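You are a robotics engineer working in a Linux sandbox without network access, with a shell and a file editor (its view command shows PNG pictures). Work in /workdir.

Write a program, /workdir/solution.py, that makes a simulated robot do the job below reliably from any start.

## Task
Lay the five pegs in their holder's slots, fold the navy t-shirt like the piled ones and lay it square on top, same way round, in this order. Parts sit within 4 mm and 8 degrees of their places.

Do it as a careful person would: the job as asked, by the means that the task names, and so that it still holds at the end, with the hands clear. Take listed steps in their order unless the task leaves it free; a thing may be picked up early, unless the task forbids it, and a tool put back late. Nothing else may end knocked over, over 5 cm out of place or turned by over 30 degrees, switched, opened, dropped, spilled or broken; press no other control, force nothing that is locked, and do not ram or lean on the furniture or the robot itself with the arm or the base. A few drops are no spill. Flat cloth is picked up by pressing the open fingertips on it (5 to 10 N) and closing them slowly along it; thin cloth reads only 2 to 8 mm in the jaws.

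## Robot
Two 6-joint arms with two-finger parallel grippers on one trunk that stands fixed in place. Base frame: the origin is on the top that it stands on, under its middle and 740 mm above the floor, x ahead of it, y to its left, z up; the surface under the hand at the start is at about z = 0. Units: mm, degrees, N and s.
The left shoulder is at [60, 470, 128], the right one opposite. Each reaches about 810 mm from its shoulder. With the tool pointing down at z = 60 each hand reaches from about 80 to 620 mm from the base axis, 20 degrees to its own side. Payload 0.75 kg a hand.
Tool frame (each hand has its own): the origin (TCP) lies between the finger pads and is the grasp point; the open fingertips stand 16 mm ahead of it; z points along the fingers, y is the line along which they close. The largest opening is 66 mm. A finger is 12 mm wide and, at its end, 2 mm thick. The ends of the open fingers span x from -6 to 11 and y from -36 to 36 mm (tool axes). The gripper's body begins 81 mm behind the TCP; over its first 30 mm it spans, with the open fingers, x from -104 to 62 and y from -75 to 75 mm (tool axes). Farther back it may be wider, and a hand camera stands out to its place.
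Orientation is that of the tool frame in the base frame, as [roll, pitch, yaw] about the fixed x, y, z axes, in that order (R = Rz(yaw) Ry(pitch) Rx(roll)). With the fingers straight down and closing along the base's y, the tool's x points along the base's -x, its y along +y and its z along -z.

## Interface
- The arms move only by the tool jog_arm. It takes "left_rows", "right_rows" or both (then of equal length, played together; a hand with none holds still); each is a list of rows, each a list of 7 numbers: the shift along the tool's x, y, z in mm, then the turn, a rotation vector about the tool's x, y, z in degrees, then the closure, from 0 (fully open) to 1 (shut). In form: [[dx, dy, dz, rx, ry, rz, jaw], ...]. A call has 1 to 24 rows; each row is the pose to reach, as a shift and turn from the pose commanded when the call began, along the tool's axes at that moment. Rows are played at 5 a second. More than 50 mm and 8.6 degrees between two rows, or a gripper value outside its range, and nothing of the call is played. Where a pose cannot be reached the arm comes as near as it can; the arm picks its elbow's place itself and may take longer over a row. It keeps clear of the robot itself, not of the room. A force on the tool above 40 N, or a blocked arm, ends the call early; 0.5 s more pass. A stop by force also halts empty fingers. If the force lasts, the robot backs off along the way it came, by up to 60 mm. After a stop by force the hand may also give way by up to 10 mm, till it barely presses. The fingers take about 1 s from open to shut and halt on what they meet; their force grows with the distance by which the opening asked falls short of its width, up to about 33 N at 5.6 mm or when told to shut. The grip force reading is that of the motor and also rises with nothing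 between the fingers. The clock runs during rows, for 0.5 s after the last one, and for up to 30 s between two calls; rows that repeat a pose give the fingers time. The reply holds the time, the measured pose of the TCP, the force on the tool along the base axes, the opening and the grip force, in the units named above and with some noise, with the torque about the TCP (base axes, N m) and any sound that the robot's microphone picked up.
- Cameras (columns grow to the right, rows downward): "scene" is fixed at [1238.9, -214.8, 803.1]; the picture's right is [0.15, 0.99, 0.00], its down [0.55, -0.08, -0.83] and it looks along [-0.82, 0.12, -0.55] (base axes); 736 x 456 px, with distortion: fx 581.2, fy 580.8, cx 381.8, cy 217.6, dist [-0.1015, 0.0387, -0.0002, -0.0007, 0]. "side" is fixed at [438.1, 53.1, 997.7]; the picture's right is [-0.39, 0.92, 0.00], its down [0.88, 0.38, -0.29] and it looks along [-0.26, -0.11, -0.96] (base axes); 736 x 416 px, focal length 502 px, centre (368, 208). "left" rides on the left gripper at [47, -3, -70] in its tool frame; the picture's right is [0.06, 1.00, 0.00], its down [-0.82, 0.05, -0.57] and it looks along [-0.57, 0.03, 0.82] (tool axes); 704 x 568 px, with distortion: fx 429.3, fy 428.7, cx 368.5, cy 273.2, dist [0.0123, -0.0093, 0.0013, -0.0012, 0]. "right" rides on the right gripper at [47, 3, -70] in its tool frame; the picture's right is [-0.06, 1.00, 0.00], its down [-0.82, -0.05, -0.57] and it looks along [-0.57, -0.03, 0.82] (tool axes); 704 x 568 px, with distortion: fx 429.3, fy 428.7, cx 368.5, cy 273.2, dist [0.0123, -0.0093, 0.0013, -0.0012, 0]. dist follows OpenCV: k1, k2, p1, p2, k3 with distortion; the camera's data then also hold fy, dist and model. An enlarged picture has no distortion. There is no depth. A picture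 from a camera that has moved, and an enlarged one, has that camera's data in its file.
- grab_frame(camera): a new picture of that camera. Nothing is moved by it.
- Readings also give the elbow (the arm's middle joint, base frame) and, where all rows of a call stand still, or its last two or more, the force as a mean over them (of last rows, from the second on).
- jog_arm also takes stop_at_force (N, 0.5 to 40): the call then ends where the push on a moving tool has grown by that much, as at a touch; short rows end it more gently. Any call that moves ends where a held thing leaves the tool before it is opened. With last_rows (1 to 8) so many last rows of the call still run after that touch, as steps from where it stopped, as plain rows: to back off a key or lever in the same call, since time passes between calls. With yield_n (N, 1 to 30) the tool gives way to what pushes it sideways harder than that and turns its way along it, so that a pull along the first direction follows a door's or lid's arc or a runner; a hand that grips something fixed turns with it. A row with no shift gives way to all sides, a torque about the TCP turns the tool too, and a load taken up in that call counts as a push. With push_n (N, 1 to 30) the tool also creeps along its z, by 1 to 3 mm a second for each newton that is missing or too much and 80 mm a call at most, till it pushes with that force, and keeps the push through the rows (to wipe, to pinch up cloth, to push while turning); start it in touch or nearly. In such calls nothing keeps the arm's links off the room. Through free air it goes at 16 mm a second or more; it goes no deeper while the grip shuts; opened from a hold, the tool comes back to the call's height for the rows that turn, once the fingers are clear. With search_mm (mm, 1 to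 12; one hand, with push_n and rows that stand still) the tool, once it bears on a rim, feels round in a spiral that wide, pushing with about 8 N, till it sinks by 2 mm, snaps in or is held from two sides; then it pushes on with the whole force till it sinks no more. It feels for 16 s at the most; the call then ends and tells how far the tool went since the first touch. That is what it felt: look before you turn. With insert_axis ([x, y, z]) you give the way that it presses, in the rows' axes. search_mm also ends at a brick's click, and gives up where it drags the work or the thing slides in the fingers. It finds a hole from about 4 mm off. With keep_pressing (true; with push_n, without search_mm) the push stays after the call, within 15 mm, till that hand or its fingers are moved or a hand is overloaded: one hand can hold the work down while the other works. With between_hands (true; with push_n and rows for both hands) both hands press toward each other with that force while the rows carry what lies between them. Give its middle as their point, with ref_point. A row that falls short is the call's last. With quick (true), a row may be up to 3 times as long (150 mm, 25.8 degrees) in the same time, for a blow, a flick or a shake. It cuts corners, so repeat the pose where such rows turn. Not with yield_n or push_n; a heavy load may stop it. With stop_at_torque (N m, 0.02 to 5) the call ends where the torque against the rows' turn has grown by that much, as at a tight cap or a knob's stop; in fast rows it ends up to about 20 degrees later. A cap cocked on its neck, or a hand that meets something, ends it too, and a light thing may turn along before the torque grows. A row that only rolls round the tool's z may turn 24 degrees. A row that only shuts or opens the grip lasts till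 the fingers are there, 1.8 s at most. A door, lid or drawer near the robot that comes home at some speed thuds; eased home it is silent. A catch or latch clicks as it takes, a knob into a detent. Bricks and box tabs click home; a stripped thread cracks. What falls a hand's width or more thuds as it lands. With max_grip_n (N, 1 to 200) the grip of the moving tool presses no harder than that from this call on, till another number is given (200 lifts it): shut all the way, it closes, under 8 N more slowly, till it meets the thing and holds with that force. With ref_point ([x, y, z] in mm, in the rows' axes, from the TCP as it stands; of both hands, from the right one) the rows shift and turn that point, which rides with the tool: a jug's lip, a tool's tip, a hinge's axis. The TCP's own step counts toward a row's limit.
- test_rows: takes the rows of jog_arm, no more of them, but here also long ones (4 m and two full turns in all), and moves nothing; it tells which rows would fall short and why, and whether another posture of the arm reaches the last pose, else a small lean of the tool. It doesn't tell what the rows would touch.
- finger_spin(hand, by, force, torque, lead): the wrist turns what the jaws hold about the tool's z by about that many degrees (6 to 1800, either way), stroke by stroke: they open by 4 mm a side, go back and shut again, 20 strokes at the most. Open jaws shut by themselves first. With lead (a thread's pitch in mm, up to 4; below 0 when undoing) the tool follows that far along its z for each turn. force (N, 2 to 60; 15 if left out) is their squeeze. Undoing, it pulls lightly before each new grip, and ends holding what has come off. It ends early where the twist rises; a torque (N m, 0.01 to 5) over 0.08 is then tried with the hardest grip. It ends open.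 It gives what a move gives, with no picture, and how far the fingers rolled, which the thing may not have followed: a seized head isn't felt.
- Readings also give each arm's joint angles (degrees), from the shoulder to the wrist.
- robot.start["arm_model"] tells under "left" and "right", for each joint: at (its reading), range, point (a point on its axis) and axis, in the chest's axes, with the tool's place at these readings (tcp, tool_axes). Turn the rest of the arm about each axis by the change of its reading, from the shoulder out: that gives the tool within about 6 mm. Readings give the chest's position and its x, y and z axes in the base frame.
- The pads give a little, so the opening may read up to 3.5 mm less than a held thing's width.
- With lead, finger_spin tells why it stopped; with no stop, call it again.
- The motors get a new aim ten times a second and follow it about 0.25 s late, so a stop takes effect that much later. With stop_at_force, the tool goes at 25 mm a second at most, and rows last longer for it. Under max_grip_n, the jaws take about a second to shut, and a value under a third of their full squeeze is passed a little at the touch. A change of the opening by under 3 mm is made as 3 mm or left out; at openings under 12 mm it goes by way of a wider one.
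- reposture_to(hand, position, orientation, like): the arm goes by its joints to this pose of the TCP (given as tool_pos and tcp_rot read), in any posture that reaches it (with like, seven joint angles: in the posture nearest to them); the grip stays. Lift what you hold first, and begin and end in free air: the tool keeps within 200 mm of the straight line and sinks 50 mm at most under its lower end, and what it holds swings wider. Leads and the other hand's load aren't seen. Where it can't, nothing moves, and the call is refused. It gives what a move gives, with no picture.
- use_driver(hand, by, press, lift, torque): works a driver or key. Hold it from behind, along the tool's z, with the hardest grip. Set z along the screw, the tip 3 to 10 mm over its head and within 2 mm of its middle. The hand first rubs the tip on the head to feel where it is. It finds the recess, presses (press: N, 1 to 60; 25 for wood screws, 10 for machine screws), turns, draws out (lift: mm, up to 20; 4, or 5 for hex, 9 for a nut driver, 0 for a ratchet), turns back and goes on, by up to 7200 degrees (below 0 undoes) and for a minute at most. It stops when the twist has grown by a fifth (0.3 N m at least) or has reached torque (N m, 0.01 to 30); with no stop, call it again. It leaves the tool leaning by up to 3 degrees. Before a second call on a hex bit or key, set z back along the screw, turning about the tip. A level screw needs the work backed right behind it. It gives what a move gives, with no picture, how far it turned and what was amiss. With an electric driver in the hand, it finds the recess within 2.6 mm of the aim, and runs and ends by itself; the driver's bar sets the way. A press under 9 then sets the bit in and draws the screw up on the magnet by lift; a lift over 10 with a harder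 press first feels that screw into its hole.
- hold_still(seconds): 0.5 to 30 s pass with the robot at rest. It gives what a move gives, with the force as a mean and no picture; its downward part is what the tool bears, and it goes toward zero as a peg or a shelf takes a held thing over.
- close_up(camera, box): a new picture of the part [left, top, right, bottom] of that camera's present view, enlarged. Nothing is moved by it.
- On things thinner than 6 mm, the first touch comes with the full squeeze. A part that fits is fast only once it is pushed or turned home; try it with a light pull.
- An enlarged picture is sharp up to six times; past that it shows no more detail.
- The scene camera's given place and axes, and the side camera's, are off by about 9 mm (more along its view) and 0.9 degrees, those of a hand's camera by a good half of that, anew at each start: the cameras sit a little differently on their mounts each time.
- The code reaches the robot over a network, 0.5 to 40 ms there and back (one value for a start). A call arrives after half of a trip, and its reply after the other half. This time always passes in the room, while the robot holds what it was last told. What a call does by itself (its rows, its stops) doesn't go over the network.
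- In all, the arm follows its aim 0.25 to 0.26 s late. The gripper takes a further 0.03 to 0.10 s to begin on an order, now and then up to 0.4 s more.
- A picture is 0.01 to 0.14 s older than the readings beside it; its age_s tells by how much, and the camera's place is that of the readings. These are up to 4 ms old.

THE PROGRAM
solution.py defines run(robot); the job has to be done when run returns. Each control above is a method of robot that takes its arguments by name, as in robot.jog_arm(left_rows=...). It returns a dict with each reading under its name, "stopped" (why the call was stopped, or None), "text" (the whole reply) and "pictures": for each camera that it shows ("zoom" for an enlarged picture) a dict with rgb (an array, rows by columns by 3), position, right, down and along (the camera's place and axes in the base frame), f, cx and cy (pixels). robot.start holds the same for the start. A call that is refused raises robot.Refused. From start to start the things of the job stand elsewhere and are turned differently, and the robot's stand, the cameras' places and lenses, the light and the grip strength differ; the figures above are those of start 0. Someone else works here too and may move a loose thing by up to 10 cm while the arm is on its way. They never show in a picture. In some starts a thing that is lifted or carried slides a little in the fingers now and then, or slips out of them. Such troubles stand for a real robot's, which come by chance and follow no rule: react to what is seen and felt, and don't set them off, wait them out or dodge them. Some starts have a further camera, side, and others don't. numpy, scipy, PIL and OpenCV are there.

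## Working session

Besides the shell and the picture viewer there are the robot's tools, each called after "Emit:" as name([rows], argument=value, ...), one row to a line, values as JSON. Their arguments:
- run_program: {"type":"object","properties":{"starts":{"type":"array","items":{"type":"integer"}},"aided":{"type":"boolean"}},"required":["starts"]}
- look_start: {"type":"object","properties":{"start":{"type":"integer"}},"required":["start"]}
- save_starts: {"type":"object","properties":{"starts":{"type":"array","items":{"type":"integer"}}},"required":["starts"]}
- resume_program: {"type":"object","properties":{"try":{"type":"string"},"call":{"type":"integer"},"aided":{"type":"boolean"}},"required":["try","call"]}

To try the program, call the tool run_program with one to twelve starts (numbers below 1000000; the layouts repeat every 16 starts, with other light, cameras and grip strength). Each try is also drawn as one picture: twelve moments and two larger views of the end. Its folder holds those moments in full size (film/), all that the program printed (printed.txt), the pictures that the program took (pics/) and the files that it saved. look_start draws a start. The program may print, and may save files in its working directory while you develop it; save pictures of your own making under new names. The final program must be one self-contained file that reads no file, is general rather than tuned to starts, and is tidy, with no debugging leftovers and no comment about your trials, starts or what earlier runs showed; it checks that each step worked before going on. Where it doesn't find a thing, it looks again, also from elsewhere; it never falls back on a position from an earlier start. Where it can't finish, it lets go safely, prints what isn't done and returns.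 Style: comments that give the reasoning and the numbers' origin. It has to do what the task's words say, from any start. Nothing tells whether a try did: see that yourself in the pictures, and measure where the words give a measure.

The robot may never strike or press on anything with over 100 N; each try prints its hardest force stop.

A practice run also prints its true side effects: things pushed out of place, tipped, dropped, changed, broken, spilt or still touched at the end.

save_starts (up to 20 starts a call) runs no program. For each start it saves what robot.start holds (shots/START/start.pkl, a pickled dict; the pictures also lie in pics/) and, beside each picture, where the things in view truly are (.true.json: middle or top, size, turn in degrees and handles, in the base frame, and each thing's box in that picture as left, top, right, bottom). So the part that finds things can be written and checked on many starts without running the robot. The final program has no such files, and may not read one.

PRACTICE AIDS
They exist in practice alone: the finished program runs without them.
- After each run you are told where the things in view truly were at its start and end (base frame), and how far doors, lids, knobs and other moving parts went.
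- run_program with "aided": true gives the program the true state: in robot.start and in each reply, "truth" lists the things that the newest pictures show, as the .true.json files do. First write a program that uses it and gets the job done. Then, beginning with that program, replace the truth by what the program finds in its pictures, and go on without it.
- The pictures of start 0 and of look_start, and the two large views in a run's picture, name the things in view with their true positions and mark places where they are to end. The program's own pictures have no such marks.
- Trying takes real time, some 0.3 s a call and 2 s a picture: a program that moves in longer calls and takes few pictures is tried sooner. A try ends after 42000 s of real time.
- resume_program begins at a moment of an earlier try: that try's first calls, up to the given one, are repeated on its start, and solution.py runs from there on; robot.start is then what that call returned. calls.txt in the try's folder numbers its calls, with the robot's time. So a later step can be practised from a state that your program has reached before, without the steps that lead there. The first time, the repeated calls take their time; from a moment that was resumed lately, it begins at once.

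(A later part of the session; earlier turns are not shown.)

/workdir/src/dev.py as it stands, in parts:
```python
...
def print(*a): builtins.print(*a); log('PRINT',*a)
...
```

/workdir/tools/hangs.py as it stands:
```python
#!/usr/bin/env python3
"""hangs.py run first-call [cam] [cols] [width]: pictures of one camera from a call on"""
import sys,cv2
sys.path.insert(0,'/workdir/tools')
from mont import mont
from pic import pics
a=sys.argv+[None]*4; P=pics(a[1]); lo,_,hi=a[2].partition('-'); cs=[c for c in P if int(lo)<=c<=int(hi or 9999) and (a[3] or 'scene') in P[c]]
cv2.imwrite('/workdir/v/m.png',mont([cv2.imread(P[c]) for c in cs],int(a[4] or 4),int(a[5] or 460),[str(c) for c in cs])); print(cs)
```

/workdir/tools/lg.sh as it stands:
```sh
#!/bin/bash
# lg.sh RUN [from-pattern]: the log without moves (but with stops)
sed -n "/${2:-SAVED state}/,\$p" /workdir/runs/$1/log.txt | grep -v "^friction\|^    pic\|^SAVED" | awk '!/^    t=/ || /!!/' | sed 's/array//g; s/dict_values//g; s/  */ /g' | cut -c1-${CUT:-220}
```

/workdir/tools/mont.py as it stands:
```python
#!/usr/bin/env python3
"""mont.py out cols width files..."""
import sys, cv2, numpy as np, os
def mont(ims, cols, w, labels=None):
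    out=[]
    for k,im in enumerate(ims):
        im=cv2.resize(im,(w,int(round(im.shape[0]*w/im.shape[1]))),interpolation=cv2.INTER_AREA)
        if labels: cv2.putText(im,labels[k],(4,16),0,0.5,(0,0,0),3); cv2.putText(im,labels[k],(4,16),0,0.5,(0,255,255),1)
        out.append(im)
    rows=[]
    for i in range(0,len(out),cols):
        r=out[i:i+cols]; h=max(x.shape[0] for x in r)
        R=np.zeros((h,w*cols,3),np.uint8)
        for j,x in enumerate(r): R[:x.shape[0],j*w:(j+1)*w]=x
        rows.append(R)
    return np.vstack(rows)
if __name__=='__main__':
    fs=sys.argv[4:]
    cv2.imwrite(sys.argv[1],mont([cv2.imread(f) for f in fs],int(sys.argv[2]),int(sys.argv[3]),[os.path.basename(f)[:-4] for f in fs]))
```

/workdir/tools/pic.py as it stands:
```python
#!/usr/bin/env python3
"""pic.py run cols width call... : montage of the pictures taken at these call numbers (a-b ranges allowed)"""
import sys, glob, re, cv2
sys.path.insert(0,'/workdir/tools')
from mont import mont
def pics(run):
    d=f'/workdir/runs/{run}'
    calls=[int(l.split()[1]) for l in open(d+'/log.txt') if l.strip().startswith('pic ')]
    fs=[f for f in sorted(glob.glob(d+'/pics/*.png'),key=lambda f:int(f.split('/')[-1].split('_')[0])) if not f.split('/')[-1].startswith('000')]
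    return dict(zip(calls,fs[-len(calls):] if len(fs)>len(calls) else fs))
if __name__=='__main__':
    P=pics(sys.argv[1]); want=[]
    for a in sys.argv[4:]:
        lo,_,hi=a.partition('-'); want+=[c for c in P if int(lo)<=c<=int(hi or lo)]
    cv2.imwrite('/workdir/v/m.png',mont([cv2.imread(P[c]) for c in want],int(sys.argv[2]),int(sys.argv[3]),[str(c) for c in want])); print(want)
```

```bash
cd /workdir; for s in 12 4; do echo == $s; tools/lg.sh 055_start$s; done
```

```text
== 12
table 574.0 -522.0
 slide holder [ 293.4 -220.4] 93.7 128 TRUE (290,-217,94)
 stroke 2 [ 302.5 -360.2] 94
 slide holder [ 305.3 -366.5] 93.6 -18 TRUE (303,-365,94)
 pile [351.2 584.2] -19.8 [1.6 2.8 4.3]
==== DONE room t 365.1 w 416
 corner right [347.3 135.3] [348.4 139.3] TRUE [[398, 302, 6], [368, 258, 2], [334, 318, 1], [330, 139, 7]] [298, 250, 2] 0.2 top 80.0
 pinch [('right', 3.2, ([348.2, 172.1, 17.4]), ([2.2, 6.1]), 34)]
 corner left [330. 30.] [314. 18.8] TRUE [[324, -199, 2], [313, -15, 2], [263, -47, 1], [323, -313, 320]] [325, -278, 75] 0.21 top 337.0
 pinch [('left', 5.8, ([326.6, -2.6, 8.9]), ([ 4.6, -6.6]), 24)]
 span 470.27558650045046 ([32.832853240632936, 24.891560258916638])
HANG 0 [169.2 62. ] TRUE [[239, 56, 155], [247, 264, 367], [216, 195, 191], [254, -258, 417]] [228, -83, 223] 0.16 top 437.0
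 corner left [460. 120.] [341.2 78.7] TRUE [[335, 63, 2], [150, 288, 12], [290, 185, 1], [172, -269, 46]] [299, -85, 2] 0.48 top 58.0
 corner left [341.2 78.7] [314.3 193.7] TRUE [[335, 63, 2], [150, 288, 12], [290, 185, 1], [172, -269, 46]] [299, -85, 2] 0.48 top 58.0
 corner left [314.3 193.7] [315.5 192.8] TRUE [[335, 63, 2], [150, 288, 12], [290, 185, 1], [172, -269, 46]] [299, -85, 2] 0.48 top 58.0
 pinch [('left', 6.1, ([296.8, 170.8, 5.6]), ([ 2.8, -5.2]), 24)]
 span 466.3209141590526 ([32.832853240632936, 28.84623260031444])
HANG 0 [223.2 241.7] TRUE [[267, 138, 314], [261, 274, 247], [243, 237, 414], [257, -257, 418]] [255, -14, 314] 0.18 top 434.0
 corner left [460. 120.] [251.4 13.2] TRUE [[242, 106, 12], [263, 259, 11], [162, 210, 10], [174, -266, 46]] [235, -33, 2] 0.32 top 58.0
 corner left [251.4 13.2] [271.1 246.3] TRUE [[242, 106, 12], [263, 259, 11], [162, 210, 10], [173, -267, 46]] [235, -33, 2] 0.32 top 57.0
 corner left [271.1 246.3] [274.6 245.1] TRUE [[242, 106, 12], [263, 259, 11], [162, 210, 10], [173, -267, 45]] [235, -33, 2] 0.32 top 57.0
 pinch [('left', 4.0, ([272.6, 221. , 6.5]), ([ 4.6, -3. ]), 24)]
 span 470.9555080361128 ([32.832853240632936, 24.211638723254246])
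HANG 0 [173.7 54. ] TRUE [[229, 51, 157], [235, 256, 425], [215, 187, 283], [255, -260, 418]] [310, -24, 344] 0.26 top 431.0
 corner left [460. 120.] [319. 65.3] TRUE [[323, 54, 2], [149, 274, 3], [203, 186, 12], [173, -272, 45]] [233, -27, 22] 0.31 top 57.0
 corner left [319. 65.3] [228.1 221.1] TRUE [[323, 54, 2], [149, 274, 3], [203, 186, 12], [173, -272, 45]] [233, -27, 22] 0.31 top 57.0
 corner left [228.1 221.1] [237.6 212.8] TRUE [[323, 54, 2], [149, 274, 3], [203, 186, 12], [173, -272, 45]] [233, -27, 22] 0.31 top 57.0
 pinch [('left', 6.1, ([225.1, 199.5, 7.6]), ([ 3.1, -6.5]), 24)]
 span 476.83541129574246 ([32.832853240632936, 18.331735463624604])
HANG 0 [175.7 52.9] TRUE [[233, 51, 166], [226, 236, 336], [203, 211, 287], [255, -260, 419]] [280, 0, 397] 0.2 top 432.0
 corner left [460. 120.] [294.4 56.3] TRUE [[303, 18, 2], [134, 226, 2], [165, 172, 8], [173, -274, 47]] [198, -46, 17] 0.32 top 59.0
 corner left [294.4 56.3] [258.9 112.9] TRUE [[303, 18, 2], [134, 226, 2], [165, 172, 8], [173, -274, 47]] [198, -46, 17] 0.32 top 59.0
 corner left [258.9 112.9] [258.9 112.9] TRUE [[303, 18, 2], [134, 226, 2], [165, 172, 8], [173, -274, 47]] [198, -46, 17] 0.32 top 59.0
 pinch [('left', 4.0, ([247.4, 103.2, 6. ]), ([-0.6, -4.8]), 24)]
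 span 480.07893551247935 ([32.832853240632936, 15.088211246887694])
HANG 16 [117.7 22. ] TRUE [[231, 164, 324], [247, 277, 234], [191, 6, 85], [256, -257, 417]] [197, -55, 338] 0.17 top 431.0
 corner left [460. 120.] [399.4 12.9] TRUE [[203, -15, 23], [43, -20, 6], [374, 16, 1], [172, -271, 48]] [192, -126, 2] 0.32 top 65.0
 corner left [399.4 12.9] [402.3 12.7] TRUE [[203, -15, 23], [43, -20, 6], [374, 16, 1], [172, -272, 48]] [192, -126, 2] 0.32 top 65.0
 pinch [('left', 6.8, ([379.5, -2.7, 5.7]), ([ 3.5, -6.7]), 24)]
 span 467.6847489226981 ([32.832853240632936, 27.482397836668973])
HANG 12 [128.6 142. ] TRUE [[209, 50, 216], [219, 143, 101], [240, 244, 412], [256, -254, 418]] [227, -26, 342] 0.16 top 433.0
 corner left [460. 120.] [373.4 119.2] TRUE [[239, 16, 2], [371, 115, 6], [151, 165, 7], [173, -267, 45]] [165, -70, 11] 0.35 top 56.0
 corner left [373.4 119.2] [373.1 119.6] TRUE [[239, 16, 2], [371, 115, 6], [151, 165, 7], [173, -268, 44]] [165, -70, 11] 0.35 top 56.0
 pinch [('left', 4.0, ([352.7, 100.8, 5.9]), ([ 2.7, -5.2]), 24)]
 span 467.5163510922123 ([32.832853240632936, 27.650795667154753])
HANG 0 [171.7 94. ] TRUE [[220, 39, 190], [256, 248, 405], [200, 87, 141], [257, -256, 417]] [244, -36, 367] 0.17 top 433.0
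 corner left [460. 120.] [304.3 59.6] TRUE [[296, 34, 5], [162, 244, 11], [269, 84, 11], [175, -268, 47]] [191, -50, 46] 0.25 top 59.0
 corner left [304.3 59.6] [260.1 131. ] TRUE [[296, 34, 5], [162, 244, 11], [269, 84, 11], [175, -268, 47]] [191, -50, 46] 0.25 top 59.0
 corner left [260.1 131. ] [260.2 130.5] TRUE [[296, 34, 5], [162, 244, 11], [269, 84, 11], [174, -268, 47]] [191, -50, 46] 0.25 top 59.0
 pinch [('left', 3.2, ([251.7, 118.9, 6.2]), ([ 1.7, -5.1]), 24)]
PRINT Shirt: the shirt's sleeves are not to be found
==== DONE bad t 607.5 w 3849
 slide holder [ 305.1 -366.4] 93.5 142 TRUE (303,-365,94)
 stroke 0 [ 296.5 -226.7] 94
 slide holder [ 298.1 -224.4] 94.2 2 TRUE (295,-221,94)
PRINT Not done: folding the shirt and laying it on the pile
== 4
table 568.0 -524.0
 slide holder [ 442. -393.1] 133.3 -2 TRUE (441,-390,134)
 pile [255.9 295.9] 7.2 [1.5 3.1 4.9]
==== DONE room t 252.4 w 298
 corner right [319.9 -61.7] [320. -61.8] TRUE [[361, 106, 6], [336, 60, 2], [296, 116, 1], [309, -63, 7]] [266, 44, 2] 0.2 top 81.0
 pinch [('right', 3.7, ([328.2, -33.2, 5.3]), ([2.2, 4.8]), 24)]
 pile [255.6 295.4] 7.2 [1.5 2.8 4.8]
 slide pile [255.6 295.4] 7.2 123 TRUE (252,294,11) (238,293,8)
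 stroke 0 [297.2 300.7] 7
 pile [308.4 301.4] 6.8 [1.7 3.2 4.4]
 slide pile [308.4 301.4] 6.8 116 TRUE (304,301,10) (292,300,7)
 stroke 1 [310.1 427. ] -8
 pile [309.5 425.7] -11.4 [1. 2.1 3.8]
 slide pile [309.5 425.7] -11.4 0 TRUE (305,427,-10) (295,438,-12)
 corner left [330. 30.] [310.7 3.8] TRUE [[354, -134, 8], [357, 14, 11], [272, 4, 5], [310, -303, 324]] [325, -199, 94] 0.27 top 338.0
 pinch [('left', 3.4, ([327.3, -20.5, 5.8]), ([ 3.3, -6.5]), 24)]
 span 468.87545668118634 ([29.737409877270903, 29.387133441542755])
HANG 0 [235.5 53. ] TRUE [[269, 113, 364], [240, 227, 371], [241, 250, 391], [242, -253, 416]] [235, 10, 334] 0.23 top 437.0
 corner left [460. 120.] [442. 200.] TRUE [[466, -137, 2], [441, 208, 2], [162, 243, 12], [159, -269, 45]] [258, -14, 3] 0.7 top 61.0
 corner left [442. 200.] [442.3 197.5] TRUE [[466, -137, 2], [441, 208, 2], [162, 243, 12], [159, -269, 45]] [258, -14, 3] 0.7 top 61.0
 pinch [('left', 3.4, ([425.2, 180.1, 4.7]), ([ 3.2, -1.9]), 24)]
 span 473.8081419316444 ([29.737409877270903, 24.45444819108472])
HANG 165 [ 97.5 103.2] TRUE [[272, 49, 168], [253, 264, 423], [220, 126, 72], [242, -256, 415]] [246, -136, 177] 0.2 top 433.0
 corner left [460. 120.] [456.9 129.9] TRUE [[385, 43, 9], [161, 274, 10], [456, 127, 1], [160, -270, 44]] [378, -144, 4] 0.6 top 60.0
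 pinch [('left', 4.0, ([437.3, 125.7, 4.9]), ([ 3.3, -0.3]), 24)]
 span 478.2874408534947 ([29.737409877270903, 19.975149269234397])
HANG 346 [ 55.6 -174.9] TRUE [[264, -184, 75], [237, 159, 66], [250, 247, 407], [243, -259, 415]] [260, -11, 295] 0.15 top 432.0
 corner right [ 210. -165.] [ 201.5 -178.9] TRUE [[198, -184, 2], [183, 156, 14], [477, 251, 34], [484, -262, 2]] [472, -1, 2] 0.69 top 60.0
 pinch [('right', 4.7, ([ 224.5, -162.7, 5.8]), ([0.5, 3.3]), 24)]
 span 479.8392228331096 ([28.18562789765601, 19.975149269234397])
HANG 188 [ 75.6 -131.7] TRUE [[247, -262, 413], [227, -41, 169], [252, 249, 406], [255, -137, 73]] [248, 130, 172] 0.17 top 432.0
HANG 207 [ 67.3 -137.7] TRUE [[246, -262, 413], [221, -42, 169], [252, 249, 406], [264, -137, 73]] [253, 130, 172] 0.17 top 432.0
HANG 215 [ 63.3 -141. ] TRUE [[246, -261, 413], [221, -42, 169], [251, 249, 406], [268, -137, 74]] [255, 130, 172] 0.17 top 431.0
 corner right [ 460. -120.] [ 482.9 -145.9] TRUE [[158, -278, 3], [325, -43, 2], [167, 265, 37], [485, -135, 4]] [391, 134, 2] 0.65 top 63.0
 pinch [('right', 4.3, ([ 460.6, -134.8, 5.8]), ([2.6, 3.2]), 24)]
 span 483.1798330933805 ([24.84501763738508, 19.975149269234397])
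HANG 337 [ 49.9 104.3] TRUE [[240, -174, 55], [248, 169, 64], [250, 248, 408], [259, -247, 407]] [309, 0, 298] 0.21 top 433.0
LAID TRUE [[77, -176, 2], [80, 160, 9], [352, 261, 1], [388, -245, 7]] [447, 1, 2] 0.74 top 33.0
 pinch [('left', 3.7, ([438.5, 91.2, 5.3]), ([3.5, 0.2]), 30), ('right', 1.9, ([431.2, -87.9, 6.3]), ([2.2, 3.1]), 30)]
 hem 81.0 ([([444., 85.]), ([438., -85.])]) ([([438.5, 91.2]), ([431.2, -87.9])])
CHECK [569.2 0.8] 0.8 [ 3.1 7.1 8.4 18.3] TRUE [[89, -182, 2], [87, 159, 9], [445, 255, 1], [468, -258, 4]] [556, 2, 2] 0.96 top 18.0
==== DONE spread t 437.5 w 2435
 cuff [-119. -259.5]
 pinch [('right', 2.8, ([ 453.7, -244.5, 5.6]), ([5.8, 3.5]), 24)]
 cuff [-128.3 259.1]
 pinch [('left', 3.1, ([437.7, 241.1, 4. ]), ([ 6.4, -4.4]), 24)]
 hem corners ([([-471.7, 117.3]), ([-458.8, -132.9])]) -471.30781210673564 TRUE [[145, -151, 5], [92, 96, 21], [454, -21, 26], [461, 31, 18]] [557, 4, 2] 0.59 top 33.0
 pinch [('left', 6.2, ([112.8, 100.4, 6.2]), ([ 0.8, -2.5]), 24)]
 pinch [('right', 0.0, ([ 130.3, -128. , 6.2]), ([2. , 2.1]), 24)]
 pinch [('right', 0.3, ([ 130.3, -126.7, 8. ]), ([2. , 3.4]), 24)]
 pinch [('right', 6.2, ([ 128.9, -127.8, 7. ]), ([0.7, 2.3]), 24)]
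CHECK [560.8 3.4] 2.0 [ 2.5 5.3 9.4 16.1] TRUE [[133, -126, 13], [89, 60, 20], [445, -22, 26], [455, 30, 18]] [552, 2, 2] 0.57 top 33.0
==== DONE sides t 519.0 w 3268
 pinch [('left', 4.0, ([93.5, 78.4, 6.3]), ([ 2.6, -7.2]), 28), ('right', 2.5, ([ 98.7, -122.3, 4.3]), ([1.2, 6.3]), 28)]
 held ([([-464.4, 91.3]), ([-466.3, -109.4])])
CHECK [548.5 -0.9] -0.0 [ 4.4 6.9 13.1 23.1] TRUE [[513, -115, 17], [531, 91, 20], [438, -23, 23], [445, 34, 17]] [543, 8, 2] 0.31 top 50.0
==== DONE half t 536.8 w 3397
 pile [309.8 426. ] -11.1 [0.9 2.1 4.1]
 slide pile [309.8 426. ] -11.1 114 TRUE (305,427,-10) (295,438,-12)
 stroke 3 [291.9 259.1] -1
 pile [310.8 266.2] 3.5 [1.9 4.5 5.9]
 slide pile [310.8 266.2] 3.5 6 TRUE (307,264,7) (294,269,5)
CHECK [548.8 -0.5] 0.0 [ 4.6 6.6 13.4 23.4] TRUE [[513, -115, 17], [531, 91, 20], [438, -23, 23], [445, 34, 17]] [543, 8, 2] 0.31 top 50.0
==== DONE fetch t 563.1 w 3424
 pinch [('left', 6.2, ([325.2, 91.4, 8. ]), ([ 3.2, -2.6]), 20), ('right', 6.8, ([326.7, -92.6, 11.5]), ([2.7, 3.4]), 20)]
 held ([([-223.6, 92. ]), ([-222.1, -92. ])]) 237.82629241456982 200.03950233199802
==== DONE stack t 583.1 w 3690
 pile [308.8 265.5] -6.6 [15.8 25.3 29.3]
 pile [308.9 264.8] -5.8 [15.2 23.8 29.2]
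 pile [308.5 264.8] -6.1 [15.7 23.9 27.9]
 pile [312.1 276.5] -1.0 [12.9 22. 27.4]
 pile [314.6 274.4] -2.5 [14. 21.8 28.4]
 pile [308.8 266.8] -6.2 [15.4 23.7 30.2]
 pile [308.2 265.9] -6.4 [15.3 24.2 29.4]
PRINT Shirt: the pile is not to be seen
==== DONE bad t 625.1 w 3735
 pile [308.7 266. ] -6.4 [15.5 24.3 29.6]
 pile [309.1 264.9] -6.1 [15.3 23.7 28.2]
 pile [308.3 265.6] -6.4 [15.1 24.6 28.6]
 pile [312.3 276.2] -1.0 [12.8 22.2 27.9]
 pile [314.6 274.2] -2.5 [13.5 21.8 28.4]
 pile [308.3 267.2] -6.1 [14.8 23.4 29.8]
 pile [309.1 266. ] -5.9 [15.6 23.6 29. ]
PRINT Stopped: the pile is not to be seen
PRINT Not done: folding the shirt and laying it on the pile
```

```bash
cd /workdir; ls runs/055_start12 | grep chart | tr '\n' ' '; grep -n "SAVED" runs/055_start12/log.txt runs/055_start4/log.txt; python3 tools/hangs.py 055_start12 255-330 scene 4 480
```

```text
chart_228_01.jpg chart_239_02.jpg chart_241_03.jpg chart_245_04.jpg chart_254_05.jpg chart_262_06.jpg chart_267_07.jpg chart_270_08.jpg chart_273_09.jpg chart_281_10.jpg chart_286_11.jpg chart_289_12.jpg chart_292_13.jpg chart_300_14.jpg chart_305_15.jpg chart_308_16.jpg chart_311_17.jpg chart_319_18.jpg chart_324_19.jpg chart_327_20.jpg chart_330_21.jpg chart_338_22.jpg chart_343_23.jpg chart_346_24.jpg chart_354_25.jpg chart_359_26.jpg chart_362_27.jpg chart_370_28.jpg chart_375_29.jpg chart_378_30.jpg chart_381_31.jpg chart_394_32.jpg runs/055_start12/log.txt:327:SAVED state after call 224
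runs/055_start12/log.txt:353:SAVED room after call 241
runs/055_start12/log.txt:583:SAVED bad1 after call 394
runs/055_start4/log.txt:235:SAVED state after call 155
runs/055_start4/log.txt:255:SAVED room after call 168
runs/055_start4/log.txt:440:SAVED spread after call 282
runs/055_start4/log.txt:501:SAVED sides after call 328
runs/055_start4/log.txt:524:SAVED half after call 338
runs/055_start4/log.txt:547:SAVED fetch after call 351
runs/055_start4/log.txt:571:SAVED stack after call 362
runs/055_start4/log.txt:616:SAVED bad1 after call 395
[262, 267, 270, 273, 281, 286, 289, 292, 300, 305, 308, 311, 319, 324, 327, 330]
```

View /workdir/v/m.png

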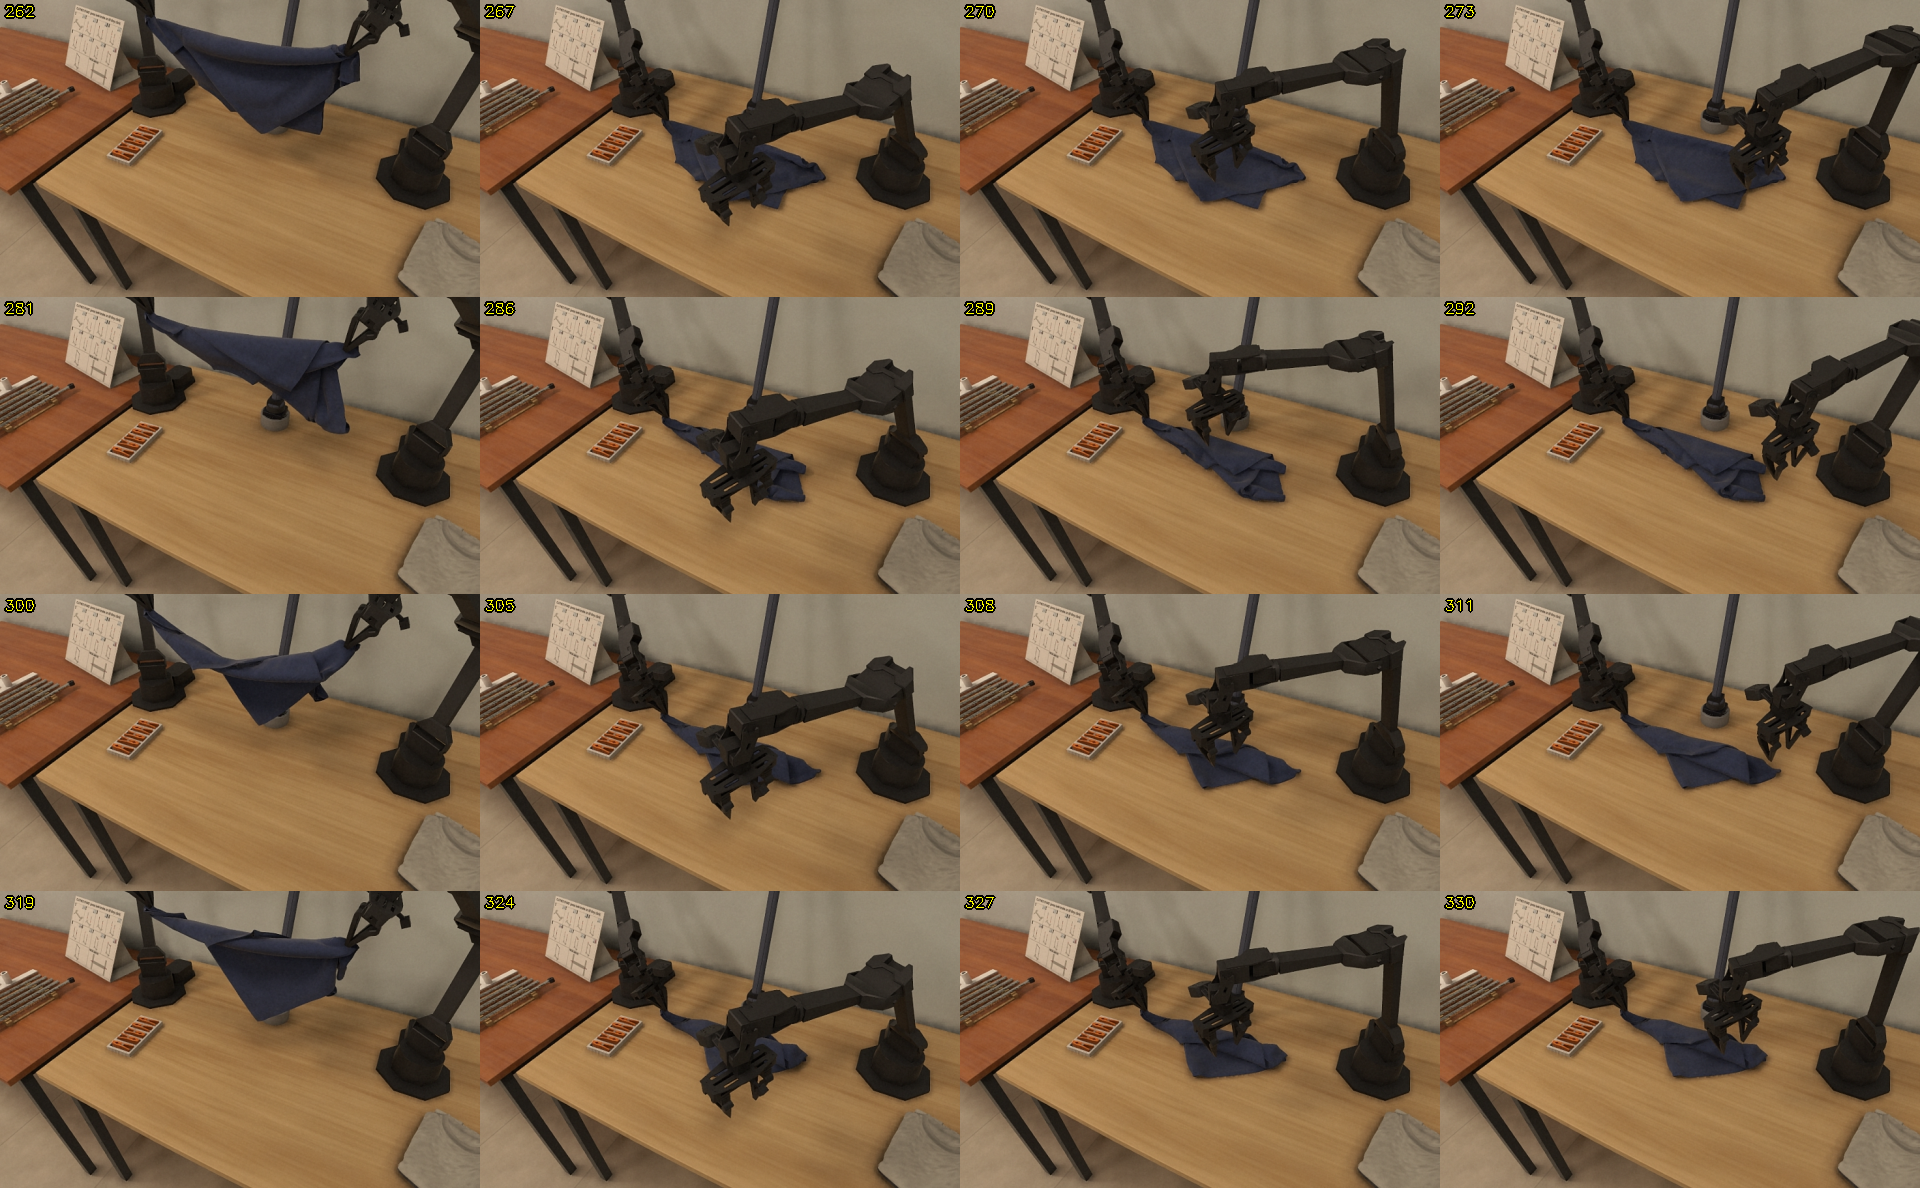

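```bash
cd /workdir && python3 - <<'E'
import sys,cv2
sys.path.insert(0,'tools')
from mont import mont
from pic import pics
ims=[];L=[]
for run,cs in (('055_start12',(244,245,253,254,262)),('055_start4',range(169,206))):
    P=pics(run)
    for c in cs:
        if c in P: ims.append(cv2.imread(P[c])); L.append(f'{run[-2:]} {c}')
print(L)
cv2.imwrite('v/m.png',mont(ims,4,500,L))
E
sed -n '/SAVED room/,/HANG/p' runs/055_start12/log.txt | cut -c1-130
```

```text
['12 244', '12 245', '12 253', '12 254', '12 262', 't4 171', 't4 172', 't4 180', 't4 182', 't4 184', 't4 190', 't4 196', 't4 198', 't4 199']
SAVED room after call 241
    t=366.7 w=417 #242 n=5 l tip=[272.7 499.9 300.9] miss=[ 2.7 -0.1  0.9] F=[2.3 0.8 2.8] w=63.7
    t=370.1 w=419 #243 n=14 r tip=[313.   63.  132.3] miss=[0.5 1.1 0.2] F=[1.5 4.9 1.8] w=65.9
    pic 244 right
    pic 245 scene
  corner right [347.3 135.3] [348.4 139.3] TRUE [[398, 302, 6], [368, 258, 2], [334, 318, 1], [330, 139, 7]] [298, 250, 2] 0.2 top
    t=372.4 w=436 #246 n=8 r tip=[347.  166.5  19.4] miss=[1.  0.5 3.4] F=[0.1 1.  2. ] w=45.7
    t=373.2 w=457 #247 n=1 r tip=[345.5 166.    9.5] miss=[-0.5  0.   2.5] F=[0.8 0.5 1.5] w=45.4
    t=375.3 w=508 #248 n=5 r tip=[348.1 170.7   6.2] miss=[ 2.1  4.7 -0.8] F=[-0.8  0.1  4.2] w=15.8
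    t=376.3 w=527 #249 n=2 r tip=[348.2 172.1  17.4] miss=[ 0.1  1.4 11.2] F=[-3.8 -9.2  0.1] w=3.2
  pinch [('right', 3.2, array([348.2, 172.1,  17.4]), array([2.2, 6.1]), 34)]
    t=381.7 w=629 #250 n=24 r tip=[331.2 114.3 605.2] miss=[ 1.2 -5.7  5.2] F=[-2.3 -5.5 -5.2] w=3.2
    t=386.9 w=723 #251 n=23 r tip=[ 329.8 -294.9  333.5] miss=[-0.2 -4.9  3.5] F=[3.2 0.8 0.8] w=3.2
    t=390.7 w=796 #252 n=16 l tip=[330.2  81.6 152.9] miss=[0.2 0.1 1.6] F=[-3.6  4.1 -1.9] w=63.7
    pic 253 left
    pic 254 scene
  corner left [330.  30.] [314.   18.8] TRUE [[324, -199, 2], [313, -15, 2], [263, -47, 1], [323, -313, 320]] [325, -278, 75] 0.21
    t=392.6 w=846 #255 n=6 l tip=[324.2   2.8  17.1] miss=[ 2.2 -1.2  1.1] F=[ 0.6 -0.5  1.9] w=45.7
    t=393.3 w=866 #256 n=1 l tip=[324.2   1.2   9.4] miss=[ 2.2 -2.8  2.4] F=[ 1.  -1.6  3.2] w=45.7
    t=395.6 w=925 #257 n=5 l tip=[326.9  -2.1   7.8] miss=[ 4.9 -6.1  0.8] F=[-1.2  1.9  7.9] w=16.6
    t=396.6 w=946 #258 n=2 l tip=[326.6  -2.6   8.9] miss=[-0.3 -0.5  1.1] F=[-2.1  4.2  2.9] w=5.8
  pinch [('left', 5.8, array([326.6,  -2.6,   8.9]), array([ 4.6, -6.6]), 24)]
  span 470.27558650045046 dict_values([32.832853240632936, 24.891560258916638])
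    t=397.5 w=965 #259 n=2 l tip=[326.1  -0.5  37.6] miss=[ -0.5   2.1 -11.3] F=[ 0.8 -0.1 -2.8] w=5.4
    t=397.5 w=965 #259 n=2 r tip=[ 329.  -297.2  373.9] miss=[ 0.8 -2.6  0.9] F=[-3.2 -0.1 -3.5] w=3.2
    t=400.8 w=1034 #260 n=14 l tip=[254.  232.5 419.1] miss=[ 4.  -2.6 -0.9] F=[ 3.5 -1.4  2.6] w=5.4
    t=400.8 w=1034 #260 n=14 r tip=[ 249.9 -236.3  422.4] miss=[-0.1 -1.2  2.4] F=[2.7 1.9 4. ] w=3.2
    t=401.7 w=1049 #261 n=2 l tip=[253.8 232.6 419.1] miss=[ 3.8 -2.5 -0.9] F=[ 2.7 -1.4  2.9] w=5.4
    t=401.7 w=1049 #261 n=2 r tip=[ 249.4 -236.4  422.3] miss=[-0.6 -1.3  2.3] F=[1.1 0.8 1.4] w=3.2
    pic 262 scene
HANG 0 [169.2  62. ] TRUE [[239, 56, 155], [247, 264, 367], [216, 195, 191], [254, -258, 417]] [228, -83, 223] 0.16 top 437.0
```

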